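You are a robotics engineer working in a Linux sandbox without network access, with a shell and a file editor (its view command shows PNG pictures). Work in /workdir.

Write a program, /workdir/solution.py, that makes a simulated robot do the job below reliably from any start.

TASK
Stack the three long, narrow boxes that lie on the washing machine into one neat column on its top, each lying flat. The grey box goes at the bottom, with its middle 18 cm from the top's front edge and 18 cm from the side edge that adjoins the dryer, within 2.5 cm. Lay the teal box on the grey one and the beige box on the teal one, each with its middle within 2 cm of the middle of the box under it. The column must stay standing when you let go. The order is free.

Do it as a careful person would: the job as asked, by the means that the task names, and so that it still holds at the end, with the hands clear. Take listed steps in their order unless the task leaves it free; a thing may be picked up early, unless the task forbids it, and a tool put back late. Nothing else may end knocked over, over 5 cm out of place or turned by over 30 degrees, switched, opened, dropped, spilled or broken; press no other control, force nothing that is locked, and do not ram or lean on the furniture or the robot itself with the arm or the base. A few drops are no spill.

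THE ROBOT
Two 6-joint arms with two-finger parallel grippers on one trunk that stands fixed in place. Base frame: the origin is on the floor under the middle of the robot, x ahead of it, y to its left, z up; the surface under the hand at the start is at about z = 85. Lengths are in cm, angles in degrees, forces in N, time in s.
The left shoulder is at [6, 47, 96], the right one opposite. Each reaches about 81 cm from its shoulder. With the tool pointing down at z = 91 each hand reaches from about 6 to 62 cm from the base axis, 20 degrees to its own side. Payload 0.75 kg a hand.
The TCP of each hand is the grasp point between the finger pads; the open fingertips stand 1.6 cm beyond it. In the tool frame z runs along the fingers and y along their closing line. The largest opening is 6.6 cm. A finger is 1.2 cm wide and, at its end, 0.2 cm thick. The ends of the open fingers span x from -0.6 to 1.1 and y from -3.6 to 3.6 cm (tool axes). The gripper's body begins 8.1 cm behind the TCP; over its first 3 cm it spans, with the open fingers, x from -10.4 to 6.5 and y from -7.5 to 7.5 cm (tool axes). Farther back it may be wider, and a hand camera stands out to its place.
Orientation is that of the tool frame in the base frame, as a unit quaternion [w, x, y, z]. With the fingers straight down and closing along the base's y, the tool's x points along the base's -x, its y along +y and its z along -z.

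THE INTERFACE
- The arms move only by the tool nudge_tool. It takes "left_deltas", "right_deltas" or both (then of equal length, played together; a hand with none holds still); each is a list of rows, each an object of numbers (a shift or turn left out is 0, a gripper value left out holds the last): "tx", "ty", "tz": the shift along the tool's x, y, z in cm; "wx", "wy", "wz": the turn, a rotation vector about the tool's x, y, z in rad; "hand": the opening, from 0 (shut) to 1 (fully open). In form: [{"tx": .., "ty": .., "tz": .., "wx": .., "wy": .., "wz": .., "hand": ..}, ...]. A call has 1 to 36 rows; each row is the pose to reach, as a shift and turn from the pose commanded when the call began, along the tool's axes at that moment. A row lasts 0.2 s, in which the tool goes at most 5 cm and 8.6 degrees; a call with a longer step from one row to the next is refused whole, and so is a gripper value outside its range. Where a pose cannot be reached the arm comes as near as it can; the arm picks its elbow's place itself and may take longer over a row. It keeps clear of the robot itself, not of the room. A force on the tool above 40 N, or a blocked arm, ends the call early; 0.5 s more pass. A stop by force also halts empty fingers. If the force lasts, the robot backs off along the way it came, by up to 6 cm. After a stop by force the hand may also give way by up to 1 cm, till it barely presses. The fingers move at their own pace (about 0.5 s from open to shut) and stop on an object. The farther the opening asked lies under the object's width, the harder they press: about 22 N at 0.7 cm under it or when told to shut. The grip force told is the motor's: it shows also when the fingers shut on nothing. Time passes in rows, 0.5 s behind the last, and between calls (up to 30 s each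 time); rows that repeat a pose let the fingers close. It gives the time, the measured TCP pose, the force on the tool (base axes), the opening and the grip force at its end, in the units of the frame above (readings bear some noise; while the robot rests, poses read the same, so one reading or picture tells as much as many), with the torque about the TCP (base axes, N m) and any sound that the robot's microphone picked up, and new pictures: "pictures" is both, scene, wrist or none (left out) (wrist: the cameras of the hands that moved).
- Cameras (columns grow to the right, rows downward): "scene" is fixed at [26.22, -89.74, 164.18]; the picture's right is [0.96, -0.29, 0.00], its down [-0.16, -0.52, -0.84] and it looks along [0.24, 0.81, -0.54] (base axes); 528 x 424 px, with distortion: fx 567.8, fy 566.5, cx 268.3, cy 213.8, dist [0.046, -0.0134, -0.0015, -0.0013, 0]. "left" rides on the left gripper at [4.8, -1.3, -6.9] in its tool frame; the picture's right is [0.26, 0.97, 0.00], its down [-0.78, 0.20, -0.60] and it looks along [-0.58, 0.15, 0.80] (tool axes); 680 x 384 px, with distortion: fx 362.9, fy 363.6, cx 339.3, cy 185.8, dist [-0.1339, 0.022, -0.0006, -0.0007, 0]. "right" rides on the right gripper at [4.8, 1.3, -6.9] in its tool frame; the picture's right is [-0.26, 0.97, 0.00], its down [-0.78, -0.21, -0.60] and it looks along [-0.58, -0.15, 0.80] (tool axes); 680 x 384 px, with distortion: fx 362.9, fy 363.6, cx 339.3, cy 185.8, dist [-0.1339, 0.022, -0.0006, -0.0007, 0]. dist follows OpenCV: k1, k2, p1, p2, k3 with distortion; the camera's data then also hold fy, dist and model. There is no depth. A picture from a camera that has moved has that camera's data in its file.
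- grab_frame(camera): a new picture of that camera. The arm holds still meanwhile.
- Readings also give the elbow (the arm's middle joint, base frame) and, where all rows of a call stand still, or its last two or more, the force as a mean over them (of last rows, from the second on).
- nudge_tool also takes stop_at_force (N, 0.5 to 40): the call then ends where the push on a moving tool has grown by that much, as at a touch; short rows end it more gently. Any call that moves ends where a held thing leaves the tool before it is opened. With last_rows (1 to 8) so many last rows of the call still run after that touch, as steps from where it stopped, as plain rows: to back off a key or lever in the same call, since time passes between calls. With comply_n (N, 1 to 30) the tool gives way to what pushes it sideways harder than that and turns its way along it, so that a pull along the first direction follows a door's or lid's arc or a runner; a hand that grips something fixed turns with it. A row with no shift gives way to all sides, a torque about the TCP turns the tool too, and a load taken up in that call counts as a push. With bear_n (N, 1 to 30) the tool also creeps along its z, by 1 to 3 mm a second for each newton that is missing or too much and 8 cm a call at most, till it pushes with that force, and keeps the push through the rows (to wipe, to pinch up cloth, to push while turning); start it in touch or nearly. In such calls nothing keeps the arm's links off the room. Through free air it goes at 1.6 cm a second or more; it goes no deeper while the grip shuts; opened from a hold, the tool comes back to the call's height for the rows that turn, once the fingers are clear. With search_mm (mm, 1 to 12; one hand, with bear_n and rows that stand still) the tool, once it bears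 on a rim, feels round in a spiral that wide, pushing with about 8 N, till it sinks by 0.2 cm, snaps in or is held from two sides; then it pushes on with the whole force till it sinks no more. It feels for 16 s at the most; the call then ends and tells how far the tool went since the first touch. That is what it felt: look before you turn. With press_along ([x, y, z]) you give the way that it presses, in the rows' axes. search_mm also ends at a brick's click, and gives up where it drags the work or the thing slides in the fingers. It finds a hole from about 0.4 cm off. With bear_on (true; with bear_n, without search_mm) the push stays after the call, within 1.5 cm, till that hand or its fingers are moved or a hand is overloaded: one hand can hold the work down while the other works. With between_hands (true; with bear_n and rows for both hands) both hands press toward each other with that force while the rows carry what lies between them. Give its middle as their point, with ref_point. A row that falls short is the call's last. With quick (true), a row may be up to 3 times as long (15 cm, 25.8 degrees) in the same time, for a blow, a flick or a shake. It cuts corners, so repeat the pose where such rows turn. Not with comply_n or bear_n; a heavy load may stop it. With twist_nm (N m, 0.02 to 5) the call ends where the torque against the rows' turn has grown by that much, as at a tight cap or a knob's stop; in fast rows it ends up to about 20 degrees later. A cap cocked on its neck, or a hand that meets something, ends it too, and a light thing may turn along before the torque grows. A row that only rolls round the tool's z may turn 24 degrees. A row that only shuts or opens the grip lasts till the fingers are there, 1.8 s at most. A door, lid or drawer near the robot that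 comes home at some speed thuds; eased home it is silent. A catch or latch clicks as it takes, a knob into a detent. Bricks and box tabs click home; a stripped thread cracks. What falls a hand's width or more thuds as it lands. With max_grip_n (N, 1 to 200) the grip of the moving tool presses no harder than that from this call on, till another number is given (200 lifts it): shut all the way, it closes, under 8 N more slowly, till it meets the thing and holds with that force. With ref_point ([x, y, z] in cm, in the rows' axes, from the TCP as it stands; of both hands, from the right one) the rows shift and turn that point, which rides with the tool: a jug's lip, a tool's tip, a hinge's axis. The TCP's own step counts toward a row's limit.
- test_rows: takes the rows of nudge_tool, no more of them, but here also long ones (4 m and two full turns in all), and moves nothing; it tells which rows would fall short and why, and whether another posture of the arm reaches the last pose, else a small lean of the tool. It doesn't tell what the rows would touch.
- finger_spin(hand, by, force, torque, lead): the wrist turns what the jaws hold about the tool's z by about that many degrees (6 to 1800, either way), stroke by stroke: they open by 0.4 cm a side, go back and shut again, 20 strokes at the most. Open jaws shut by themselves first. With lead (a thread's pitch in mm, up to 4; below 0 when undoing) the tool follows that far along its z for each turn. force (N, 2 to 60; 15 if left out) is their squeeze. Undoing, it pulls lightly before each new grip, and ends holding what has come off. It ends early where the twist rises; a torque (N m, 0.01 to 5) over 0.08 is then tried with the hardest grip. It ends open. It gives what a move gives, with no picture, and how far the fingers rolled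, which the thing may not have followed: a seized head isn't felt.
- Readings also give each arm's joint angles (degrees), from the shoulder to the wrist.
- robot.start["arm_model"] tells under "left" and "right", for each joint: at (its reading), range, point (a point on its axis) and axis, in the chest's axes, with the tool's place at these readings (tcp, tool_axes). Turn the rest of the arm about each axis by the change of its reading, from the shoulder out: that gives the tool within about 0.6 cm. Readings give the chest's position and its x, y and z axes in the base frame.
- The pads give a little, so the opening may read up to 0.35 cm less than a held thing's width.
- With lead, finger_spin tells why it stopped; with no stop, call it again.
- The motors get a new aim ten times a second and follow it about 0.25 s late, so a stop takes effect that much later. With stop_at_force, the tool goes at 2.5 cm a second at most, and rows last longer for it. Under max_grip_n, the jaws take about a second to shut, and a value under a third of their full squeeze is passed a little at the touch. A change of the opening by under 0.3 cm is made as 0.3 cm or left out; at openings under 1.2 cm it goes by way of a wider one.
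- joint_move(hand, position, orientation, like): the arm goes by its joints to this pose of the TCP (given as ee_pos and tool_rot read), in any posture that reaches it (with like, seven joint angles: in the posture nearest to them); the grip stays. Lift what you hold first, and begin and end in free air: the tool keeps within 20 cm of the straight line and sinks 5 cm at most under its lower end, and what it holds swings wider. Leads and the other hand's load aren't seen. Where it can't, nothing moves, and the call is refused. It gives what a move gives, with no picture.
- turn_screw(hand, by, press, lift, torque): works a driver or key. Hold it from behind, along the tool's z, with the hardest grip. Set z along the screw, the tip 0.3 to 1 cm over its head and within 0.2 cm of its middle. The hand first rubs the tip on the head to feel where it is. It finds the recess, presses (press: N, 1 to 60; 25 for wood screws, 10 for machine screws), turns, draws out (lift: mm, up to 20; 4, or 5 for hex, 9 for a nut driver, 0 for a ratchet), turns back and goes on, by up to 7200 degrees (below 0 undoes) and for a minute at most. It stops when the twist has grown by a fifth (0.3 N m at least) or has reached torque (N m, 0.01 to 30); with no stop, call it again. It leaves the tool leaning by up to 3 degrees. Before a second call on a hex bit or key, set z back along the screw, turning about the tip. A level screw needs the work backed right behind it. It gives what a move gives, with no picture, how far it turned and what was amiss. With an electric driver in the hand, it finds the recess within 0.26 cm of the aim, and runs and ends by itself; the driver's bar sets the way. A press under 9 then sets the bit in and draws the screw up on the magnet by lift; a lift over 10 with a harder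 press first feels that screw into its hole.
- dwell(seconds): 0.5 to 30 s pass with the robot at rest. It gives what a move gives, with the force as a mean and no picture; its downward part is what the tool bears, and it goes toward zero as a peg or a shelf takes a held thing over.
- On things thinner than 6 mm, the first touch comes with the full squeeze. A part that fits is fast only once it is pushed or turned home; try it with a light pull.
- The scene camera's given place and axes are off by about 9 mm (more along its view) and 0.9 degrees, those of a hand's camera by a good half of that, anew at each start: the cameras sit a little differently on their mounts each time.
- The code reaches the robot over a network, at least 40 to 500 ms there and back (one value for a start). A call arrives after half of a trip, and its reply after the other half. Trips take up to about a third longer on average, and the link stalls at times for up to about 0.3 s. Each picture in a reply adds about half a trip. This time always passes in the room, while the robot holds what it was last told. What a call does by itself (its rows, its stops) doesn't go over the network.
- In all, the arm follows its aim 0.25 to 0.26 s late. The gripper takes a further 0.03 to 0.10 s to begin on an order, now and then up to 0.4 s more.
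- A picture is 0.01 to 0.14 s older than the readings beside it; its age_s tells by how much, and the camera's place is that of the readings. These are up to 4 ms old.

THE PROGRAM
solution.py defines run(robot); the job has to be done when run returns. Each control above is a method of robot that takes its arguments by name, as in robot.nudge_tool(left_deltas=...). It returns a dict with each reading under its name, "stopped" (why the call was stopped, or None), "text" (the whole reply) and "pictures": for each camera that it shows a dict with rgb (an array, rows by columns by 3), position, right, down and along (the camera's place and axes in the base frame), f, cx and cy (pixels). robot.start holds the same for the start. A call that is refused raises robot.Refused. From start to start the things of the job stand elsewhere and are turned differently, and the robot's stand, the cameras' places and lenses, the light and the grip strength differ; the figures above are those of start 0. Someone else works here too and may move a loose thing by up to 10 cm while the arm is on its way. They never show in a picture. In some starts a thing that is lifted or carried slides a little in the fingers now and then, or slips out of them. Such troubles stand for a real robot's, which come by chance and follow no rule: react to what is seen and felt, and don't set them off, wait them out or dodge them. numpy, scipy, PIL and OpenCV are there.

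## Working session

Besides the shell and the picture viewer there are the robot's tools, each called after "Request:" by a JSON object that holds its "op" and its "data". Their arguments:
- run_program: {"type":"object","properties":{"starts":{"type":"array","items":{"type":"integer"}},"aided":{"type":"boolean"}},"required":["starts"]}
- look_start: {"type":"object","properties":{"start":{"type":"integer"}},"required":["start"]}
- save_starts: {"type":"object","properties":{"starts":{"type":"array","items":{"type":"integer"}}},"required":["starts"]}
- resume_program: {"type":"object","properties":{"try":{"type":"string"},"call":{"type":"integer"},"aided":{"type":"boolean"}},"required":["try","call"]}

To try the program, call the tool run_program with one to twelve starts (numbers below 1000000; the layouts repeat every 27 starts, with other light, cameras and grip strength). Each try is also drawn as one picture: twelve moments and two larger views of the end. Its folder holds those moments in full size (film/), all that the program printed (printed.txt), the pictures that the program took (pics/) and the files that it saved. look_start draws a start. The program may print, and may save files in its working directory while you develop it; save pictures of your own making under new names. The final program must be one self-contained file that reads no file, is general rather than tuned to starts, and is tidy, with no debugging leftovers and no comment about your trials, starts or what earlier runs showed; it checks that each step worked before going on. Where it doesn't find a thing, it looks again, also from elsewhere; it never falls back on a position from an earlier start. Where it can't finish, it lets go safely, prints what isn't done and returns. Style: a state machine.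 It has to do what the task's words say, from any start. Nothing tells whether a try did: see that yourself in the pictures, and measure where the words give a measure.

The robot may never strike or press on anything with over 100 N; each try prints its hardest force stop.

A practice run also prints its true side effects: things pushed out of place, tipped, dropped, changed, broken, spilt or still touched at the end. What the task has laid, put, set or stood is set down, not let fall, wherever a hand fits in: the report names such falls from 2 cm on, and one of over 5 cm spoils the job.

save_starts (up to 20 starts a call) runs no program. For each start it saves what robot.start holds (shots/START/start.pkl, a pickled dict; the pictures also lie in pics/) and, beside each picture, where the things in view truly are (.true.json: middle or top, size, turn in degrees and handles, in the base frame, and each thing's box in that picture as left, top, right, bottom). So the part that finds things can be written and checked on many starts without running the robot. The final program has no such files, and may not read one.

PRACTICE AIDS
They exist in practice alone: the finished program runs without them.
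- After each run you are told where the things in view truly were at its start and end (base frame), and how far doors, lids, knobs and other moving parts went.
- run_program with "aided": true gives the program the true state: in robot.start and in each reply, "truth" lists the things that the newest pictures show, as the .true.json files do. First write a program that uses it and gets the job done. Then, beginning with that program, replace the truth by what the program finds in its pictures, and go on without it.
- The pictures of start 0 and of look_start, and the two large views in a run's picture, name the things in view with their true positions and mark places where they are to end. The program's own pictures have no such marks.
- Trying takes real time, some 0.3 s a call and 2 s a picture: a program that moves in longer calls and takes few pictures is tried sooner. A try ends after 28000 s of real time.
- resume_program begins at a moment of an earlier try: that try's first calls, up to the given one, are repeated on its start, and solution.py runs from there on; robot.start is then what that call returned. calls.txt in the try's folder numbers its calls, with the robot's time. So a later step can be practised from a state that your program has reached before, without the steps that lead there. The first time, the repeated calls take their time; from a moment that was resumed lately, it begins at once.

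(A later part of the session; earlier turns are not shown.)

Request:
{"op": "run_program", "data": {"starts": [100,101,102,103,104,105,106,107,108,109,110,111], "aided": false}}

```text
start 100: the program ran to its end; ended at 163 s after 109 calls; force stops 0; side effects: none; picture: runs/015_start100/film.png
truly, at the start (base frame, cm): foil box middle [59.0, 36.5, 87.5], turned 0.0 degrees; washing machine top top [54.5, 25.0, 85.0], turned -90.0 degrees; cling wrap box middle [49.4, 0.2, 87.5], turned 0.0 degrees; baking paper box middle [59.4, 26.1, 87.5], turned 0.0 degrees; tumble dryer water tank middle [31.8, -19.2, 76.8], slid to 0.0 (shut 0.0, open 20.0); washing machine soap drawer middle [34.7, 43.6, 77.0], slid to 0.0 (shut 0.0, open 20.0); hand towel middle [40.3, -40.0, 85.8], its own corners [[23.2, -27.5, 79.3], [22.6, -28.3, 80.4], [21.7, -28.7, 81.1], [21.5, -27.9, 84.1]], 24% lying open
truly, at the end (base frame, cm): foil box middle [44.9, 12.8, 87.5], turned -2.0 degrees; washing machine top top [54.5, 25.0, 85.0], turned -90.0 degrees; cling wrap box middle [44.8, 12.8, 92.5], turned -2.0 degrees; baking paper box middle [44.6, 12.7, 97.5], turned -3.0 degrees; washing machine program dial middle [25.6, 25.5, 77.6], turned to 0.0 degrees (shut 0.0, open 315.0); tumble dryer program dial middle [23.6, -37.5, 77.6], turned to 0.0 degrees (shut 0.0, open 315.0); hand towel middle [40.3, -40.0, 85.8], its own corners [[23.2, -27.5, 79.3], [22.6, -28.3, 80.4], [21.7, -28.7, 81.1], [21.5, -27.9, 84.1]], 24% lying open
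truly, parts that move: tumble dryer water tank slides from 0 (shut) to 200 (open) mm: 0 at the start, 0 to 0 on the way, 0 at the end; washing machine soap drawer slides from 0 (shut) to 200 (open) mm: 0 at the start, 0 to 0 on the way, 0 at the end; washing machine program dial turns from 0 (shut) to 315 (open) degrees: 0 at the start, 0 to 0 on the way, 0 at the end; tumble dryer program dial turns from 0 (shut) to 315 (open) degrees: 0 at the start, 0 to 0 on the way, 0 at the end; washing machine start button slides from 0 (shut) to 2 (open) mm: -0 at the start, -0 to -0 on the way, -0 at the end; washing machine water valve turns from 0 (shut) to 90 (open) degrees: 90 at the start, 90 to 90 on the way, 90 at the end; washing machine power button slides from 0 (shut) to 2 (open) mm: -0 at the start, -0 to -0 on the way, -0 at the end; washing machine drum turns from 0 (shut) to 120 (open) degrees: 0 at the start, 0 to 0 on the way, 0 at the end
5 right teal -> (44.3,-0.4,L0,-0) p33 o0.8 e3.0
29 left grey -> (44.3,12.6,L0,-0) p25 o-0.0 e3.0
A box is no longer where it was.
37 left grey -> (44.3,12.6,L0,-0) p25 o-0.0 e3.0
61 left teal -> (44.5,12.7,L1,-2) p33 o-0.0 e3.0
85 left beige -> (44.5,12.5,L2,-3) p29 o-0.0 e3.0
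The column stands: grey 0.2 cm off, teal 0.2 cm off, beige 0.2 cm off

start 101: the program ran to its end; ended at 183 s after 107 calls; force stops 0; side effects: none; picture: runs/015_start101/film.png
truly, at the start (base frame, cm): foil box middle [58.9, 33.0, 87.5], turned 0.0 degrees; washing machine top top [54.5, 20.0, 85.0], turned -90.0 degrees; cling wrap box middle [51.3, -5.2, 87.5], turned 0.0 degrees; baking paper box middle [48.5, 20.4, 87.5], turned 0.0 degrees; washing machine start button middle [26.4, -5.5, 76.0], slid to -0.0 (shut 0.0, open 0.2); washing machine power button middle [26.4, 5.0, 76.0], slid to -0.0 (shut 0.0, open 0.2); tumble dryer water tank middle [31.8, -24.2, 76.8], slid to 0.0 (shut 0.0, open 20.0)
truly, at the end (base frame, cm): foil box middle [44.7, 7.3, 87.5], turned 0.0 degrees; washing machine top top [54.5, 20.0, 85.0], turned -90.0 degrees; cling wrap box middle [44.1, 7.4, 92.5], turned 0.0 degrees; baking paper box middle [43.7, 7.1, 97.5], turned 0.0 degrees; washing machine program dial middle [25.6, 20.5, 77.6], turned to 0.0 degrees (shut 0.0, open 315.0); tumble dryer water tank middle [31.8, -24.2, 76.8], slid to 0.0 (shut 0.0, open 20.0); tumble dryer program dial middle [23.6, -42.5, 77.6], turned to 0.0 degrees (shut 0.0, open 315.0)
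truly, parts that move: washing machine start button slides from 0 (shut) to 2 (open) mm: -0 at the start, -0 to -0 on the way, -0 at the end; washing machine power button slides from 0 (shut) to 2 (open) mm: -0 at the start, -0 to -0 on the way, -0 at the end; tumble dryer water tank slides from 0 (shut) to 200 (open) mm: 0 at the start, 0 to 0 on the way, 0 at the end; tumble dryer program dial turns from 0 (shut) to 315 (open) degrees: 0 at the start, 0 to 0 on the way, 0 at the end; washing machine program dial turns from 0 (shut) to 315 (open) degrees: 0 at the start, 0 to 0 on the way, 0 at the end; washing machine soap drawer slides from 0 (shut) to 200 (open) mm: 0 at the start, 0 to 0 on the way, 0 at the end; washing machine water valve turns from 0 (shut) to 90 (open) degrees: 90 at the start, 90 to 90 on the way, 90 at the end; clothespin box lid turns from 0 (shut) to 100 (open) degrees: -0 at the start, -0 to -0 on the way, -0 at the end
10 right teal -> (36.2,-5.4,L0,0) p25 o-0.0 e3.0
35 left grey -> (44.1,7.6,L0,0) p25 o-0.0 e3.0
59 left teal -> (44.3,7.3,L1,-0) p33 o0.8 e1.9
83 left beige -> (43.9,7.3,L2,-0) p29 o-0.0 e3.0
The column stands: grey 0.4 cm off, teal 0.4 cm off, beige 0.4 cm off

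start 102: the program ran to its end; ended at 175 s after 126 calls; force stops 0; side effects: none; picture: runs/015_start102/film.png
truly, at the start (base frame, cm): foil box middle [52.4, 34.9, 87.5], turned 0.0 degrees; cling wrap box middle [54.3, -3.5, 87.5], turned 0.0 degrees; baking paper box middle [49.1, 17.1, 87.5], turned 0.0 degrees; washing machine start button middle [26.4, -5.5, 76.0], slid to -0.0 (shut 0.0, open 0.2); washing machine soap drawer middle [34.7, 38.5, 77.0], slid to 0.0 (shut 0.0, open 20.0); washing machine program dial middle [25.6, 20.5, 77.6], turned to 0.0 degrees (shut 0.0, open 315.0); tumble dryer water tank middle [31.8, -24.2, 76.8], slid to 0.0 (shut 0.0, open 20.0)
truly, at the end (base frame, cm): foil box middle [45.0, 7.9, 87.5], turned -2.0 degrees; washing machine top top [54.5, 20.0, 85.0], turned -90.0 degrees; cling wrap box middle [45.0, 7.8, 92.5], turned -1.0 degrees; baking paper box middle [44.9, 8.0, 97.5], turned -1.0 degrees; washing machine program dial middle [25.6, 20.5, 77.6], turned to 0.0 degrees (shut 0.0, open 315.0)
truly, parts that move: washing machine start button slides from 0 (shut) to 2 (open) mm: -0 at the start, -0 to -0 on the way, -0 at the end; washing machine soap drawer slides from 0 (shut) to 200 (open) mm: 0 at the start, 0 to 0 on the way, 0 at the end; washing machine program dial turns from 0 (shut) to 315 (open) degrees: 0 at the start, 0 to 0 on the way, 0 at the end; tumble dryer water tank slides from 0 (shut) to 200 (open) mm: 0 at the start, 0 to 0 on the way, 0 at the end; washing machine water valve turns from 0 (shut) to 90 (open) degrees: 90 at the start, 90 to 90 on the way, 90 at the end; washing machine power button slides from 0 (shut) to 2 (open) mm: -0 at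 the start, -0 to -0 on the way, -0 at the end; clothespin box lid turns from 0 (shut) to 100 (open) degrees: -0 at the start, -0 to -0 on the way, -0 at the end; tumble dryer program dial turns from 0 (shut) to 315 (open) degrees: 0 at the start, 0 to 0 on the way, 0 at the end
5 right teal -> (36.9,-3.8,L0,-0) p33 o0.8 e2.2
29 left grey -> (44.9,7.2,L0,-0) p33 o-0.0 e2.9
54 left beige -> (45.0,20.2,L0,-0) p0 o-0.0 e3.0
78 left teal -> (45.2,7.5,L1,-2) p29 o-0.0 e3.0
102 left beige -> (45.3,7.3,L2,-2) p29 o-0.0 e3.0
The column stands: grey 0.4 cm off, teal 0.1 cm off, beige 0.3 cm off

start 103: the program ran to its end; ended at 145 s after 87 calls; force stops 0; side effects: none; picture: runs/015_start103/film.png
truly, at the start (base frame, cm): foil box middle [51.2, 27.2, 87.5], turned 0.0 degrees; washing machine top top [54.5, 15.0, 85.0], turned -90.0 degrees; cling wrap box middle [52.3, -10.2, 87.5], turned 0.0 degrees; baking paper box middle [51.1, 14.0, 87.5], turned 0.0 degrees; washing machine start button middle [26.4, -10.5, 76.0], slid to -0.0 (shut 0.0, open 0.2); washing machine soap drawer middle [34.7, 33.5, 77.0], slid to 0.0 (shut 0.0, open 20.0); washing machine program dial middle [25.6, 15.5, 77.6], turned to 0.0 degrees (shut 0.0, open 315.0); tumble dryer water tank middle [31.8, -29.2, 76.8], slid to 0.0 (shut 0.0, open 20.0)
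truly, at the end (base frame, cm): foil box middle [44.6, 2.1, 87.5], turned 1.0 degrees; washing machine top top [54.5, 15.0, 85.0], turned -90.0 degrees; cling wrap box middle [44.4, 2.5, 92.5], turned 1.0 degrees; baking paper box middle [44.2, 2.5, 97.5], turned 1.0 degrees; washing machine program dial middle [25.6, 15.5, 77.6], turned to 0.0 degrees (shut 0.0, open 315.0)
truly, parts that move: washing machine start button slides from 0 (shut) to 2 (open) mm: -0 at the start, -0 to -0 on the way, -0 at the end; washing machine soap drawer slides from 0 (shut) to 200 (open) mm: 0 at the start, 0 to 0 on the way, 0 at the end; washing machine program dial turns from 0 (shut) to 315 (open) degrees: 0 at the start, 0 to 0 on the way, 0 at the end; tumble dryer water tank slides from 0 (shut) to 200 (open) mm: 0 at the start, 0 to 0 on the way, 0 at the end; washing machine power button slides from 0 (shut) to 2 (open) mm: -0 at the start, -0 to -0 on the way, -0 at the end; washing machine water valve turns from 0 (shut) to 90 (open) degrees: 90 at the start, 90 to 90 on the way, 90 at the end; clothespin box lid turns from 0 (shut) to 100 (open) degrees: -0 at the start, -0 to -0 on the way, -0 at the end; washing machine drum turns from 0 (shut) to 120 (open) degrees: 0 at the start, 0 to 0 on the way, 0 at the end
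5 left grey -> (45.3,2.8,L0,-0) p25 o-0.0 e3.0
A box is no longer where it was.
13 left grey -> (45.3,2.8,L0,-0) p25 o-0.0 e3.0
39 right teal -> (45.1,2.0,L1,1) p33 o0.8 e2.3
63 left beige -> (44.9,2.2,L2,1) p33 o0.8 e2.7
The column stands: grey 0.9 cm off, teal 0.3 cm off, beige 0.2 cm off

start 104: the program ran to its end; ended at 257 s after 149 calls; force stops 0; side effects: none; picture: runs/015_start104/film.png
truly, at the start (base frame, cm): foil box middle [58.6, 32.2, 87.5], turned 0.0 degrees; washing machine top top [54.5, 20.0, 85.0], turned -90.0 degrees; cling wrap box middle [56.3, -4.2, 87.5], turned 0.0 degrees; baking paper box middle [51.0, 16.6, 87.5], turned 0.0 degrees; washing machine start button middle [26.4, -5.5, 76.0], slid to -0.0 (shut 0.0, open 0.2); washing machine power button middle [26.4, 5.0, 76.0], slid to -0.0 (shut 0.0, open 0.2); washing machine soap drawer middle [34.7, 38.6, 77.0], slid to 0.0 (shut 0.0, open 20.0); tumble dryer water tank middle [31.8, -24.2, 76.8], slid to 0.0 (shut 0.0, open 20.0); washing machine program dial middle [25.6, 20.5, 77.6], turned to 0.0 degrees (shut 0.0, open 315.0)
truly, at the end (base frame, cm): foil box middle [45.0, 7.5, 87.5], turned 0.0 degrees; washing machine top top [54.5, 20.0, 85.0], turned -90.0 degrees; cling wrap box middle [44.9, 7.5, 92.5], turned -1.0 degrees; baking paper box middle [44.9, 7.6, 97.5], turned -1.0 degrees; washing machine program dial middle [25.6, 20.5, 77.6], turned to 0.0 degrees (shut 0.0, open 315.0); tumble dryer program dial middle [23.6, -42.5, 77.6], turned to 0.0 degrees (shut 0.0, open 315.0)
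truly, parts that move: washing machine start button slides from 0 (shut) to 2 (open) mm: -0 at the start, -0 to -0 on the way, -0 at the end; washing machine power button slides from 0 (shut) to 2 (open) mm: -0 at the start, -0 to -0 on the way, -0 at the end; washing machine soap drawer slides from 0 (shut) to 200 (open) mm: 0 at the start, 0 to 0 on the way, 0 at the end; tumble dryer water tank slides from 0 (shut) to 200 (open) mm: 0 at the start, 0 to 0 on the way, 0 at the end; washing machine program dial turns from 0 (shut) to 315 (open) degrees: 0 at the start, 0 to 0 on the way, 0 at the end; tumble dryer program dial turns from 0 (shut) to 315 (open) degrees: 0 at the start, 0 to 0 on the way, 0 at the end; washing machine water valve turns from 0 (shut) to 90 (open) degrees: 90 at the start, 90 to 90 on the way, 90 at the end; clothespin box lid turns from 0 (shut) to 100 (open) degrees: -0 at the start, -0 to -0 on the way, -0 at the end
5 right teal drag-> (38.3,-4.0,L0,-0) p25 o10.5 e3.0
A box is no longer where it was.
13 right teal -> (36.6,-4.8,L0,-0) p29 o-0.0 e3.0
37 left grey -> (44.7,8.2,L0,-0) p0 o-0.0 e2.7
60 left beige -> (44.7,21.2,L0,-0) p0 o-0.0 e3.0
84 left teal -> (44.9,7.9,L1,-0) p29 o-0.0 e3.0
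   !! 96 stopped in row 7 (left hand): the held thing left the tool; the commanded pose is now the measured one []
The teal box has slipped out of the fingers.
101 left teal -> (44.9,7.9,L1,-0) p29 o-0.0 e3.0
125 left beige -> (44.9,7.9,L2,-1) p29 o-0.0 e3.0
The column stands: grey 0.4 cm off, teal 0.1 cm off, beige 0.1 cm off

start 105: the program ran to its end; ended at 277 s after 167 calls; force stops 0; side effects: none; picture: runs/015_start105/film.png
truly, at the start (base frame, cm): foil box middle [62.9, 32.7, 87.5], turned 0.0 degrees; cling wrap box middle [48.8, -4.8, 87.5], turned 0.0 degrees; baking paper box middle [52.1, 18.1, 87.5], turned 0.0 degrees; washing machine start button middle [26.4, -5.5, 76.0], slid to -0.0 (shut 0.0, open 0.2); washing machine power button middle [26.4, 5.0, 76.0], slid to -0.0 (shut 0.0, open 0.2); washing machine program dial middle [25.6, 20.5, 77.6], turned to 0.0 degrees (shut 0.0, open 315.0); tumble dryer water tank middle [31.8, -24.2, 76.8], slid to 0.0 (shut 0.0, open 20.0); washing machine soap drawer middle [34.7, 38.6, 77.0], slid to 0.0 (shut 0.0, open 20.0)
truly, at the end (base frame, cm): foil box middle [44.9, 7.9, 87.5], turned 3.0 degrees; washing machine top top [54.5, 20.0, 85.0], turned -90.0 degrees; cling wrap box middle [44.8, 7.8, 92.5], turned 3.0 degrees; baking paper box middle [44.6, 7.8, 97.5], turned 3.0 degrees; washing machine program dial middle [25.6, 20.5, 77.6], turned to 0.0 degrees (shut 0.0, open 315.0)
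truly, parts that move: washing machine start button slides from 0 (shut) to 2 (open) mm: -0 at the start, -0 to -0 on the way, -0 at the end; washing machine power button slides from 0 (shut) to 2 (open) mm: -0 at the start, -0 to -0 on the way, -0 at the end; washing machine program dial turns from 0 (shut) to 315 (open) degrees: 0 at the start, 0 to 0 on the way, 0 at the end; tumble dryer water tank slides from 0 (shut) to 200 (open) mm: 0 at the start, 0 to 0 on the way, 0 at the end; washing machine soap drawer slides from 0 (shut) to 200 (open) mm: 0 at the start, 0 to 0 on the way, 0 at the end; washing machine water valve turns from 0 (shut) to 90 (open) degrees: 90 at the start, 90 to 90 on the way, 90 at the end; clothespin box lid turns from 0 (shut) to 100 (open) degrees: -0 at the start, -0 to -0 on the way, -0 at the end; tumble dryer program dial turns from 0 (shut) to 315 (open) degrees: 0 at the start, 0 to 0 on the way, 0 at the end
5 right teal -> (37.4,-3.1,L0,-0) p25 o-0.0 e3.0
   !! 17 stopped in row 6 (right hand): the held thing left the tool; the commanded pose is now the measured one []
The teal box has slipped out of the fingers.
22 right teal -> (37.4,-3.1,L0,-0) p25 o-0.0 e3.0
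   !! 34 stopped in row 6 (right hand): the held thing left the tool; the commanded pose is now the measured one []
The teal box has slipped out of the fingers.
39 right teal -> (37.4,-3.1,L0,-0) p25 o-0.0 e3.0
A box is no longer where it was.
47 right teal -> (37.4,-3.1,L0,-0) p33 o0.8 e2.2
71 left grey -> (45.5,7.9,L0,-0) p25 o-0.0 e3.0
95 left beige -> (45.5,20.9,L0,-0) p25 o-0.0 e3.0
119 left teal -> (45.5,8.1,L1,2) p29 o-0.0 e3.0
143 left beige -> (45.5,8.0,L2,3) p29 o-0.0 e3.0
The column stands: grey 0.2 cm off, teal 0.1 cm off, beige 0.1 cm off

start 106: the program ran to its end; ended at 184 s after 133 calls; force stops 0; side effects: none; picture: runs/015_start106/film.png
truly, at the start (base frame, cm): foil box middle [50.3, 33.0, 87.5], turned 0.0 degrees; washing machine top top [54.5, 20.0, 85.0], turned -90.0 degrees; cling wrap box middle [49.3, -6.0, 87.5], turned 0.0 degrees; baking paper box middle [62.7, 17.3, 87.5], turned 0.0 degrees; washing machine start button middle [26.4, -5.5, 76.0], slid to -0.0 (shut 0.0, open 0.2); washing machine program dial middle [25.6, 20.5, 77.6], turned to 0.0 degrees (shut 0.0, open 315.0); washing machine soap drawer middle [34.7, 38.5, 77.0], slid to 0.0 (shut 0.0, open 20.0); tumble dryer water tank middle [31.8, -24.2, 76.8], slid to 0.0 (shut 0.0, open 20.0)
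truly, at the end (base frame, cm): foil box middle [45.3, 7.6, 87.5], turned 1.0 degrees; washing machine top top [54.5, 20.0, 85.0], turned -90.0 degrees; cling wrap box middle [45.4, 7.3, 92.5], turned 1.0 degrees; baking paper box middle [45.1, 7.5, 97.5], turned 1.0 degrees; washing machine program dial middle [25.6, 20.5, 77.6], turned to 0.0 degrees (shut 0.0, open 315.0); tumble dryer water tank middle [31.8, -24.2, 76.8], slid to 0.0 (shut 0.0, open 20.0); tumble dryer program dial middle [23.6, -42.5, 77.6], turned to 0.0 degrees (shut 0.0, open 315.0)
truly, parts that move: washing machine start button slides from 0 (shut) to 2 (open) mm: -0 at the start, -0 to -0 on the way, -0 at the end; washing machine program dial turns from 0 (shut) to 315 (open) degrees: 0 at the start, 0 to 0 on the way, 0 at the end; washing machine soap drawer slides from 0 (shut) to 200 (open) mm: 0 at the start, 0 to 0 on the way, 0 at the end; tumble dryer water tank slides from 0 (shut) to 200 (open) mm: 0 at the start, 0 to 0 on the way, 0 at the end; tumble dryer program dial turns from 0 (shut) to 315 (open) degrees: 0 at the start, 0 to 0 on the way, 0 at the end; washing machine power button slides from 0 (shut) to 2 (open) mm: -0 at the start, -0 to -0 on the way, -0 at the end; washing machine water valve turns from 0 (shut) to 90 (open) degrees: 90 at the start, 90 to 90 on the way, 90 at the end; clothespin box lid turns from 0 (shut) to 100 (open) degrees: -0 at the start, -0 to -0 on the way, -0 at the end
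5 right teal -> (37.1,-3.3,L0,-0) p25 o-0.0 e3.0
A box is no longer where it was.
13 right teal -> (37.1,-3.3,L0,-0) p25 o-0.0 e3.0
36 left grey -> (45.1,7.7,L0,-0) p25 o-0.0 e3.0
60 left beige -> (45.2,20.7,L0,-0) p33 o0.8 e2.8
84 left teal -> (45.5,7.5,L1,1) p29 o-0.0 e3.0
108 left beige -> (45.7,7.2,L2,0) p29 o-0.0 e3.0
The column stands: grey 0.6 cm off, teal 0.2 cm off, beige 0.3 cm off

start 107: the program ran to its end; ended at 322 s after 189 calls; force stops 0; side effects: none; picture: runs/015_start107/film.png
truly, at the start (base frame, cm): foil box middle [51.3, 33.7, 87.5], turned 0.0 degrees; cling wrap box middle [58.9, -5.8, 87.5], turned 0.0 degrees; baking paper box middle [52.8, 16.9, 87.5], turned 0.0 degrees; washing machine start button middle [26.4, -5.5, 76.0], slid to -0.0 (shut 0.0, open 0.2); washing machine soap drawer middle [34.7, 38.6, 77.0], slid to 0.0 (shut 0.0, open 20.0); tumble dryer water tank middle [31.8, -24.2, 76.8], slid to 0.0 (shut 0.0, open 20.0); detergent cup middle [75.0, 43.0, 88.5], turned -90.0 degrees
truly, at the end (base frame, cm): foil box middle [44.5, 8.6, 87.5], turned 1.0 degrees; washing machine top top [54.5, 20.0, 85.0], turned -90.0 degrees; cling wrap box middle [44.4, 8.3, 92.5], turned 2.0 degrees; baking paper box middle [44.1, 8.1, 97.5], turned 2.0 degrees; washing machine program dial middle [25.6, 20.5, 77.6], turned to 0.0 degrees (shut 0.0, open 315.0)
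truly, parts that move: washing machine start button slides from 0 (shut) to 2 (open) mm: -0 at the start, -0 to -0 on the way, -0 at the end; washing machine soap drawer slides from 0 (shut) to 200 (open) mm: 0 at the start, 0 to 0 on the way, 0 at the end; tumble dryer water tank slides from 0 (shut) to 200 (open) mm: 0 at the start, 0 to 0 on the way, 0 at the end; washing machine program dial turns from 0 (shut) to 315 (open) degrees: 0 at the start, 0 to 0 on the way, 0 at the end; tumble dryer program dial turns from 0 (shut) to 315 (open) degrees: 0 at the start, 0 to 0 on the way, 0 at the end; washing machine power button slides from 0 (shut) to 2 (open) mm: -0 at the start, -0 to -0 on the way, -0 at the end; washing machine water valve turns from 0 (shut) to 90 (open) degrees: 90 at the start, 90 to 90 on the way, 90 at the end; clothespin box lid turns from 0 (shut) to 100 (open) degrees: -0 at the start, -0 to -0 on the way, -0 at the end
5 right teal drag-> (36.5,-6.2,L0,-0) p25 o10.5 e3.0
24 right teal -> (36.2,-3.5,L0,-0) p25 o-0.0 e3.0
   !! 36 stopped in row 9 (right hand): the held thing left the tool; the commanded pose is now the measured one []
The teal box has slipped out of the fingers.
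41 right teal -> (36.2,-3.5,L0,-0) p25 o-0.0 e3.0
   !! 53 stopped in row 9 (right hand): the held thing left the tool; the commanded pose is now the measured one []
The teal box has slipped out of the fingers.
58 left grey -> (44.2,7.5,L0,-0) p0 o-0.0 e3.0
82 left beige -> (44.2,22.5,L0,-0) p25 o-0.0 e1.2
106 left teal -> (44.1,8.3,L1,1) p29 o-0.0 e3.0
   !! 118 stopped in row 8 (left hand): the held thing left the tool; the commanded pose is now the measured one []
The teal box has slipped out of the fingers.
123 left teal -> (44.1,8.3,L1,1) p29 o-0.0 e3.0
   !! 135 stopped in row 7 (left hand): the held thing left the tool; the commanded pose is now the measured one []
The teal box has slipped out of the fingers.
140 left teal -> (44.1,8.3,L1,1) p29 o-0.0 e3.0
164 left beige -> (44.0,7.9,L2,2) p29 o-0.0 e3.0
The column stands: grey 0.8 cm off, teal 0.5 cm off, beige 0.3 cm off

start 108: the program ran to its end; ended at 551 s after 270 calls; force stops 0; side effects: cling wrap box is still touched; cling wrap box was dropped, not set down; picture: runs/015_start108/film.png
truly, at the start (base frame, cm): foil box middle [55.2, 26.7, 87.5], turned 0.0 degrees; washing machine top top [54.5, 15.0, 85.0], turned -90.0 degrees; cling wrap box middle [49.9, -8.2, 87.5], turned 0.0 degrees; baking paper box middle [50.2, 11.5, 87.5], turned 0.0 degrees; washing machine start button middle [26.4, -10.5, 76.0], slid to -0.0 (shut 0.0, open 0.2); washing machine soap drawer middle [34.7, 33.5, 77.0], slid to 0.0 (shut 0.0, open 20.0); washing machine power button middle [26.4, 0.0, 76.0], slid to -0.0 (shut 0.0, open 0.2); washing machine program dial middle [25.6, 15.5, 77.6], turned to 0.0 degrees (shut 0.0, open 315.0); detergent cup middle [75.0, 36.0, 88.5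], turned -90.0 degrees; tumble dryer water tank middle [31.8, -29.2, 76.8], slid to 0.0 (shut 0.0, open 20.0)
truly, at the end (base frame, cm): foil box middle [44.8, 3.0, 87.5], turned -1.0 degrees; washing machine top top [54.5, 15.0, 85.0], turned -90.0 degrees; cling wrap box middle [26.5, -4.7, 87.5], turned -23.0 degrees; baking paper box middle [44.8, 15.5, 87.5], turned 0.0 degrees; washing machine program dial middle [25.6, 15.5, 77.6], turned to 0.0 degrees (shut 0.0, open 315.0)
truly, parts that move: washing machine start button slides from 0 (shut) to 2 (open) mm: -0 at the start, -0 to -0 on the way, -0 at the end; washing machine soap drawer slides from 0 (shut) to 200 (open) mm: 0 at the start, 0 to 0 on the way, 0 at the end; washing machine power button slides from 0 (shut) to 2 (open) mm: -0 at the start, -0 to -0 on the way, -0 at the end; washing machine program dial turns from 0 (shut) to 315 (open) degrees: 0 at the start, 0 to 0 on the way, 0 at the end; tumble dryer water tank slides from 0 (shut) to 200 (open) mm: 0 at the start, 0 to 0 on the way, 0 at the end; washing machine water valve turns from 0 (shut) to 90 (open) degrees: 90 at the start, 90 to 90 on the way, 90 at the end; tumble dryer program dial turns from 0 (shut) to 315 (open) degrees: 0 at the start, 0 to 0 on the way, 0 at the end; washing machine drum turns from 0 (shut) to 120 (open) degrees: 0 at the start, 0 to 0 on the way, 0 at the end
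5 right teal -> (37.0,-7.9,L0,-12) p25 o-0.0 e3.0
30 left grey -> (44.9,3.2,L0,0) p33 o-0.0 e2.2
54 left beige -> (44.8,16.2,L0,0) p33 o-0.0 e2.3
78 left teal -> (45.1,3.1,L1,0) p33 o-0.0 e2.5
   !! 90 stopped in row 7 (left hand): the held thing left the tool; the commanded pose is now the measured one []
The teal box has slipped out of the fingers.
95 left teal -> (45.1,3.1,L1,0) p15 o-0.0 e0.7
   !! 107 stopped in row 10 (left hand): the held thing left the tool; the commanded pose is now the measured one []
The teal box has slipped out of the fingers.
117 left teal -> (45.0,3.2,L1,-1) p29 o-0.0 e3.0
126 left teal -> (45.1,3.3,L1,-1) p25 o-0.0 e2.8
134 left teal -> (45.1,3.3,L1,-1) p25 o-0.0 e2.8
142 left teal -> (45.1,3.3,L1,-1) p25 o-0.0 e2.7
150 left teal -> (45.1,3.3,L1,-1) p25 o-0.0 e2.8
158 left teal -> (45.1,3.3,L1,-1) p25 o-0.0 e2.8
166 left teal -> (45.1,3.3,L1,-1) p25 o-0.0 e2.8
174 left teal -> (45.1,3.3,L1,-1) p25 o-0.0 e2.8
182 left teal -> (45.1,3.3,L1,-1) p25 o-0.0 e2.7
190 left teal -> (45.1,3.3,L1,-1) p25 o-0.0 e2.8
198 left teal -> (45.1,3.3,L1,-1) p25 o-0.0 e2.8
206 left teal -> (45.1,3.3,L1,-1) p25 o-0.0 e2.8
214 left teal -> (45.1,3.3,L1,-1) p25 o-0.0 e2.8
222 left teal -> (45.1,3.3,L1,-1) p25 o-0.0 e2.8
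230 left teal -> (45.1,3.3,L1,-1) p25 o-0.0 e2.8
238 left teal -> (45.1,3.3,L1,-1) p25 o-0.0 e2.8
246 left teal -> (45.1,3.3,L1,-1) p25 o-0.0 e2.8
254 left teal -> (45.1,3.3,L1,-1) p25 o-0.0 e2.8
262 left teal -> (45.1,3.3,L1,-1) p25 o-0.0 e2.8
Too many moves have not led to the column.
Not done. Not known to be in place: teal, beige

start 109: the program ran to its end; ended at 262 s after 137 calls; force stops 0; side effects: none; picture: runs/015_start109/film.png
truly, at the start (base frame, cm): foil box middle [49.3, 22.2, 87.5], turned 0.0 degrees; washing machine top top [54.5, 10.0, 85.0], turned -90.0 degrees; cling wrap box middle [56.9, -14.8, 87.5], turned 0.0 degrees; baking paper box middle [55.1, 9.7, 87.5], turned 0.0 degrees; washing machine power button middle [26.4, -5.0, 76.0], slid to -0.0 (shut 0.0, open 0.2); washing machine start button middle [26.4, -15.5, 76.0], slid to -0.0 (shut 0.0, open 0.2); washing machine program dial middle [25.6, 10.5, 77.6], turned to 0.0 degrees (shut 0.0, open 315.0); tumble dryer water tank middle [31.8, -34.2, 76.8], slid to 0.0 (shut 0.0, open 20.0)
truly, at the end (base frame, cm): foil box middle [45.0, -1.9, 87.5], turned -16.0 degrees; washing machine top top [54.5, 10.0, 85.0], turned -90.0 degrees; cling wrap box middle [44.8, -1.9, 92.5], turned -16.0 degrees; baking paper box middle [44.5, -1.8, 97.5], turned -16.0 degrees; washing machine program dial middle [25.6, 10.5, 77.6], turned to 0.0 degrees (shut 0.0, open 315.0); washing machine start button middle [26.4, -15.5, 76.0], slid to -0.0 (shut 0.0, open 0.2)
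truly, parts that move: washing machine power button slides from 0 (shut) to 2 (open) mm: -0 at the start, -0 to -0 on the way, -0 at the end; washing machine start button slides from 0 (shut) to 2 (open) mm: -0 at the start, -0 to -0 on the way, -0 at the end; washing machine program dial turns from 0 (shut) to 315 (open) degrees: 0 at the start, 0 to 0 on the way, 0 at the end; tumble dryer water tank slides from 0 (shut) to 200 (open) mm: 0 at the start, 0 to 0 on the way, 0 at the end; washing machine soap drawer slides from 0 (shut) to 200 (open) mm: 0 at the start, 0 to 0 on the way, 0 at the end; washing machine water valve turns from 0 (shut) to 90 (open) degrees: 90 at the start, 90 to 90 on the way, 90 at the end; clothespin box lid turns from 0 (shut) to 100 (open) degrees: -0 at the start, -0 to -0 on the way, -0 at the end; eleventh clothespin jaw turns from 0 (shut) to 17 (open) degrees: -0 at the start, -0 to -0 on the way, -0 at the end
5 left grey -> (44.8,-1.9,L0,-16) p29 o-0.0 e3.0
   !! 17 stopped in row 7 (left hand): the held thing left the tool; the commanded pose is now the measured one []
The grey box has slipped out of the fingers.
22 left grey -> (44.8,-1.9,L0,-16) p29 o-0.0 e3.0
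   !! 34 stopped in row 5 (left hand): the held thing left the tool; the commanded pose is now the measured one []
The grey box has slipped out of the fingers.
39 left grey -> (44.8,-1.9,L0,-16) p29 o-0.0 e3.0
63 right teal -> (36.8,-8.9,L0,-24) p33 o-0.0 e2.3
87 left teal -> (45.1,-1.8,L1,-16) p29 o-0.0 e1.6
112 left beige -> (45.0,-1.7,L2,-16) p33 o0.8 e2.1
The column stands: grey 0.2 cm off, teal 0.0 cm off, beige 0.3 cm off

start 110: the program ran to its end; ended at 200 s after 110 calls; force stops 0; side effects: none; picture: runs/015_start110/film.png
truly, at the start (base frame, cm): foil box middle [55.6, 33.7, 87.5], turned 0.0 degrees; washing machine top top [54.5, 20.0, 85.0], turned -90.0 degrees; cling wrap box middle [51.5, -5.3, 87.5], turned 0.0 degrees; baking paper box middle [60.4, 22.0, 87.5], turned 0.0 degrees; washing machine start button middle [26.4, -5.5, 76.0], slid to -0.0 (shut 0.0, open 0.2); washing machine power button middle [26.4, 5.0, 76.0], slid to -0.0 (shut 0.0, open 0.2); washing machine program dial middle [25.6, 20.5, 77.6], turned to 0.0 degrees (shut 0.0, open 315.0); tumble dryer water tank middle [31.8, -24.2, 76.8], slid to 0.0 (shut 0.0, open 20.0); washing machine soap drawer middle [34.7, 38.5, 77.0], slid to 0.0 (shut 0.0, open 20.0)
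truly, at the end (base frame, cm): foil box middle [44.8, 7.3, 87.5], turned 1.0 degrees; washing machine top top [54.5, 20.0, 85.0], turned -90.0 degrees; cling wrap box middle [44.8, 7.3, 92.5], turned 0.0 degrees; baking paper box middle [44.6, 7.4, 97.5], turned 0.0 degrees; washing machine program dial middle [25.6, 20.5, 77.6], turned to 0.0 degrees (shut 0.0, open 315.0)
truly, parts that move: washing machine start button slides from 0 (shut) to 2 (open) mm: -0 at the start, -0 to -0 on the way, -0 at the end; washing machine power button slides from 0 (shut) to 2 (open) mm: -0 at the start, -0 to -0 on the way, -0 at the end; washing machine program dial turns from 0 (shut) to 315 (open) degrees: 0 at the start, 0 to 0 on the way, 0 at the end; tumble dryer water tank slides from 0 (shut) to 200 (open) mm: 0 at the start, 0 to 0 on the way, 0 at the end; washing machine soap drawer slides from 0 (shut) to 200 (open) mm: 0 at the start, 0 to 0 on the way, 0 at the end; washing machine water valve turns from 0 (shut) to 90 (open) degrees: 90 at the start, 90 to 90 on the way, 90 at the end; clothespin box lid turns from 0 (shut) to 100 (open) degrees: -0 at the start, -0 to -0 on the way, -0 at the end; tumble dryer program dial turns from 0 (shut) to 315 (open) degrees: 0 at the start, 0 to 0 on the way, 0 at the end
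5 right teal -> (40.7,-3.0,L0,0) p33 o0.8 e3.0
29 left grey -> (44.7,8.1,L0,0) p25 o-0.0 e3.0
A box is no longer where it was.
37 left grey -> (44.7,8.1,L0,0) p25 o-0.0 e3.0
61 left teal -> (44.7,7.8,L1,1) p33 o0.8 e2.6
85 left beige -> (44.8,7.7,L2,0) p29 o-0.0 e3.0
The column stands: grey 0.4 cm off, teal 0.1 cm off, beige 0.2 cm off

start 111: the program ran to its end; ended at 276 s after 157 calls; force stops 0; side effects: none; picture: runs/015_start111/film.png
truly, at the start (base frame, cm): foil box middle [55.5, 33.9, 87.5], turned 0.0 degrees; washing machine top top [54.5, 20.0, 85.0], turned -90.0 degrees; cling wrap box middle [60.3, -4.8, 87.5], turned 0.0 degrees; baking paper box middle [54.3, 19.0, 87.5], turned 0.0 degrees; washing machine start button middle [26.4, -5.5, 76.0], slid to -0.0 (shut 0.0, open 0.2); washing machine power button middle [26.4, 5.0, 76.0], slid to -0.0 (shut 0.0, open 0.2); tumble dryer water tank middle [31.8, -24.2, 76.8], slid to 0.0 (shut 0.0, open 20.0); washing machine program dial middle [25.6, 20.5, 77.6], turned to 0.0 degrees (shut 0.0, open 315.0)
truly, at the end (base frame, cm): foil box middle [44.8, 8.3, 87.5], turned -1.0 degrees; washing machine top top [54.5, 20.0, 85.0], turned -90.0 degrees; cling wrap box middle [45.1, 8.2, 92.5], turned -1.0 degrees; baking paper box middle [45.0, 8.4, 97.5], turned -2.0 degrees; washing machine program dial middle [25.6, 20.5, 77.6], turned to 0.0 degrees (shut 0.0, open 315.0)
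truly, parts that move: washing machine start button slides from 0 (shut) to 2 (open) mm: -0 at the start, -0 to -0 on the way, -0 at the end; washing machine power button slides from 0 (shut) to 2 (open) mm: -0 at the start, -0 to -0 on the way, -0 at the end; tumble dryer water tank slides from 0 (shut) to 200 (open) mm: 0 at the start, 0 to 0 on the way, 0 at the end; washing machine program dial turns from 0 (shut) to 315 (open) degrees: 0 at the start, 0 to 0 on the way, 0 at the end; washing machine water valve turns from 0 (shut) to 90 (open) degrees: 90 at the start, 90 to 90 on the way, 90 at the end; clothespin box lid turns from 0 (shut) to 100 (open) degrees: -0 at the start, -0 to -0 on the way, -0 at the end; tumble dryer program dial turns from 0 (shut) to 315 (open) degrees: 0 at the start, 0 to 0 on the way, 0 at the end; washing machine soap drawer slides from 0 (shut) to 200 (open) mm: 0 at the start, 0 to 0 on the way, 0 at the end
5 right teal drag-> (38.6,-4.5,L0,0) p35 o10.5 e3.0
26 left grey -> (44.8,8.3,L0,-0) p25 o-0.0 e3.0
50 left beige -> (44.8,21.3,L0,-0) p25 o-0.0 e3.0
74 left teal -> (45.0,8.6,L1,-1) p33 o0.8 e2.7
99 left beige -> (45.2,8.6,L2,-2) p29 o-0.0 e3.0
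   !! 111 stopped in row 6 (left hand): the held thing left the tool; the commanded pose is now the measured one []
The beige box has slipped out of the fingers.
116 left beige -> (45.2,8.6,L2,-2) p29 o-0.0 e3.0
   !! 128 stopped in row 5 (left hand): the held thing left the tool; the commanded pose is now the measured one []
The beige box has slipped out of the fingers.
133 left beige -> (45.2,8.6,L2,-2) p29 o-0.0 e3.0
The column stands: grey 0.4 cm off, teal 0.3 cm off, beige 0.2 cm off
```

```bash
cd /workdir && sed -n '/^78 /,/^134 /p' runs/015_start108/trace.txt; cat dev/lg.py; python3 dev/lg.py 015_start108 83 126
```

```text
78 SURVEY -> PLAN 2.7s  b(45.1,16.0,L0,0) t(36.4,-6.6,L0,-12) g(45.1,3.1,L0,0)
78 PLAN -> APPROACH 0.0s left teal -> (45.1,3.1,L1,0) p33 o-0.0 e2.5
82 APPROACH -> GRASP 1.7s  b(45.0,15.9,L0,0) t(36.4,-6.6,L0,-12) g(45.1,3.1,L0,-0)
89 GRASP -> CARRY 0.1s 
90 CARRY -> RELEASE 0.0s 
91 RELEASE -> SURVEY 0.0s 
95 SURVEY -> PLAN 3.7s  b(45.0,16.0,L0,0) t(33.6,-5.0,L0,-14) g(45.1,3.1,L0,0)
95 PLAN -> APPROACH 0.3s left teal -> (45.1,3.1,L1,0) p15 o-0.0 e0.7
99 APPROACH -> GRASP 0.6s  b(45.0,15.9,L0,0) t(33.6,-5.0,L0,-14) g(45.0,3.0,L0,0)
106 GRASP -> CARRY 0.2s 
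107 CARRY -> RELEASE 0.0s 
108 RELEASE -> SURVEY 0.0s 
117 SURVEY -> PLAN 10.1s  b(45.0,15.9,L0,0) t(27.4,-4.9,L0,-26) g(45.0,3.2,L0,-1)
117 PLAN -> APPROACH 0.0s left teal -> (45.0,3.2,L1,-1) p29 o-0.0 e3.0
122 APPROACH -> SURVEY 4.5s  b(45.0,16.0,L0,0) t(27.4,-4.9,L0,-26) g(45.1,3.3,L0,-1)
126 SURVEY -> PLAN 3.8s  b(45.0,16.0,L0,0) t(26.4,-4.5,L0,-26) g(45.1,3.3,L0,-1)
126 PLAN -> APPROACH 0.0s left teal -> (45.1,3.3,L1,-1) p25 o-0.0 e2.8
130 APPROACH -> SURVEY 4.0s  b(45.0,15.9,L0,0) t(26.4,-4.5,L0,-26) g(45.1,3.3,L0,-1)
134 SURVEY -> PLAN 3.8s  b(45.0,16.0,L0,0) t(26.4,-4.5,L0,-25) g(45.1,3.3,L0,-1)
import sys, pickle, numpy as np
sys.path.insert(0, '/workdir/dev')
import sol as S
from scipy.spatial.transform import Rotation
np.set_printoptions(precision=2, suppress=True, linewidth=200)
run = sys.argv[1]; a, b = int(sys.argv[2]), int(sys.argv[3])
log, trace = pickle.load(open(f'/workdir/runs/{run}/log.pkl', 'rb'))
def rd(rep, h):
    w, x, y, z = rep[f'{h}_tool_rot']; return S.frame(Rotation.from_quat([x, y, z, w]).as_matrix(), rep[f'{h}_ee_pos'])
cmd = {h: rd(log[0][2], h) for h in ('left', 'right')}
N = {'foil box': 'g', 'cling wrap box': 't', 'baking paper box': 'b'}
st = {t['call']: t['state'] for t in trace}
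for i, (name, kw, rep) in enumerate(log):
    txt = ''
    if name == 'nudge_tool':
        h = 'left' if 'left_deltas' in kw else 'right'; r = kw[f'{h}_deltas'][-1]
        cmd[h] = cmd[h] @ S.displaced(np.eye(4), np.array([r[k] for k in ('tx', 'ty', 'tz', 'wx', 'wy', 'wz')]))
        R = rd(rep, h); d = S.displacement(cmd[h], R)
        sh = np.array([6, 47 if h == 'left' else -47, 96.])
        txt = f"{h[0]} n{len(kw[f'{h}_deltas'])} cmd {cmd[h][:3,3]} read-cmd {d[:3]} {d[3:]/S.DEG} op {rep[f'{h}_opening']:.2f} F {np.array(rep[f'{h}_ft_force']).round(0)} sp {S.spare_reach(sh, cmd[h]):.1f} {(rep.get('stopped') or '')[:30]}"
        if rep['stopped'] or any('out of reach' in k for k in rep): cmd[h] = R
        snd = [f'{k}:{v}' for k, v in rep.items() if 'sound' in k or 'heard' in k]
        txt += ' '.join(snd)
    elif name == 'grab_frame':
        txt = kw['camera'] + ' ' + ' '.join(f"{N[t['name']]}{t['centre']}y{t['yaw']:.0f}t{t['tilt']}" for t in rep.get('truth') or [] if t['name'] in N)
    if a <= i <= b: print(i, f"{rep.get('clock', 0):.0f}s", txt, st.get(i, ''))
83 135s l n3 cmd [35.24 -6.15 91.98] read-cmd [ 0.17 -0.12  0.65] [ 0.03 -0.79 -0.18] op 6.60 F [ 2. -6.  6.] sp 4.0  
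84 136s l n3 cmd [35.59 -6.16 90.71] read-cmd [ 0.1  -0.13  0.74] [-0.08 -0.56 -0.  ] op 6.60 F [ 1. -6.  7.] sp 4.2  
85 138s l n3 cmd [35.94 -6.21 89.22] read-cmd [ 0.09 -0.04  0.6 ] [-0.27 -0.31  0.03] op 6.60 F [ 2. -6.  6.] sp 4.3  
86 139s l n3 cmd [36.25 -6.35 87.84] read-cmd [ 0.12 -0.03  0.52] [-0.04 -0.7   0.08] op 6.60 F [-2.  2.  4.] sp 4.3  
87 142s l n6 cmd [36.25 -6.35 87.84] read-cmd [0.12 0.03 0.13] [ 0.45 -0.52  0.09] op 4.91 F [-1.  1.  4.] sp 4.3  
88 0s scene  
89 0s right  GRASP
90 146s l n20 cmd [44.16  3.29 95.93] read-cmd [-12.72  -8.86   4.52] [  2.37   0.61 -11.65] op 1.02 F [ 3. -8.  2.] sp 5.6 stopped in row 7 (left hand):  CARRY
91 148s l n4 cmd [ 31.44  -5.57 100.45] read-cmd [-0.05  0.1   0.01] [ 0.37  0.08 -0.02] op 6.60 F [-1.  6. -2.] sp 2.5  RELEASE
92 152s l n19 cmd [ 16.  21. 120.] read-cmd [-0.04 -0.02 -0.35] [ 0.77 -0.28  0.58] op 6.60 F [ 3. -2. -8.] sp 12.1  
93 0s scene  
94 0s left  
95 0s right  PLAN
96 162s l n21 cmd [31.51 -4.65 94.21] read-cmd [0.03 0.   1.12] [-0.72 -0.59  0.32] op 6.60 F [ 0. -6.  7.] sp 2.7  
97 0s scene  
98 0s left  
99 0s right  APPROACH
100 164s l n4 cmd [31.87 -4.54 91.5 ] read-cmd [ 0.05 -0.05  1.21] [-1.   -0.54 -0.09] op 6.60 F [ 1. -3.  6.] sp 3.1  
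101 165s l n3 cmd [32.35 -4.59 90.25] read-cmd [-0.03  0.03  1.02] [-0.69 -0.02 -0.21] op 6.60 F [-2.  2.  5.] sp 3.1  
102 167s l n3 cmd [32.77 -4.75 89.05] read-cmd [-0.1  -0.08  1.18] [-0.81 -0.14 -0.24] op 6.60 F [ 2. -7.  6.] sp 3.2  
103 168s l n4 cmd [33.45 -4.79 86.38] read-cmd [-0.09 -0.23  1.39] [-1.17 -0.47 -0.42] op 6.59 F [ 2. -6.  6.] sp 3.4  
104 171s l n6 cmd [33.45 -4.79 86.38] read-cmd [-0.11  0.09  0.86] [-0.25 -0.11  0.03] op 4.91 F [-6. 10.  4.] sp 3.4  
105 0s scene  
106 0s right  GRASP
107 174s l n20 cmd [43.68  3.13 95.06] read-cmd [-14.15  -5.18   8.03] [  1.79   0.87 -11.13] op 2.92 F [-11.  30. -12.] sp 2.2 stopped in row 10 (left hand):heard:thud CARRY
108 176s l n4 cmd [ 29.53  -2.05 103.09] read-cmd [-0.02 -0.04 -0.03] [-0. -0. -0.] op 6.60 F [ 3. -6.  3.] sp 1.3  RELEASE
109 180s l n17 cmd [ 16.  21. 120.] read-cmd [ 0.06 -0.39 -0.38] [0.15 0.13 0.06] op 6.60 F [  4. -12.  10.] sp 12.1  
110 0s scene  
111 0s left  
112 0s right  
113 189s l n12 cmd [ 26.  36. 120.] read-cmd [-0.21 -0.03 -0.19] [-0.61  0.04 -0.03] op 6.60 F [ -9.   2. -15.] sp 11.8  
114 191s r n11 cmd [ 22. -10. 120.] read-cmd [-0.11 -0.32  0.14] [ 0.39 -0.4   0.11] op 6.60 F [ -5. -16. -16.] sp 2.9  
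115 0s scene  
116 0s left  
117 0s right  PLAN
118 201s r n11 cmd [ 14. -25. 118.] read-cmd [ 0.15 -0.08 -0.08] [ 0.21 -0.24 -0.42] op 6.60 F [4. 9. 8.] sp 13.3  
119 206s l n24 cmd [26.54 -4.62 94.52] read-cmd [-0.27 -0.16  0.6 ] [-0.63 -0.16 -0.5 ] op 6.60 F [ 1. -4.  6.] sp 8.8  
120 0s scene  
121 0s left  
122 0s right  APPROACH
123 216s l n19 cmd [ 16.  21. 120.] read-cmd [-0.16 -0.33 -0.75] [ 1.12  0.06 -0.  ] op 6.60 F [  2.  -0. -11.] sp 12.1  
124 0s scene  
125 0s left  
126 0s right  PLAN
```

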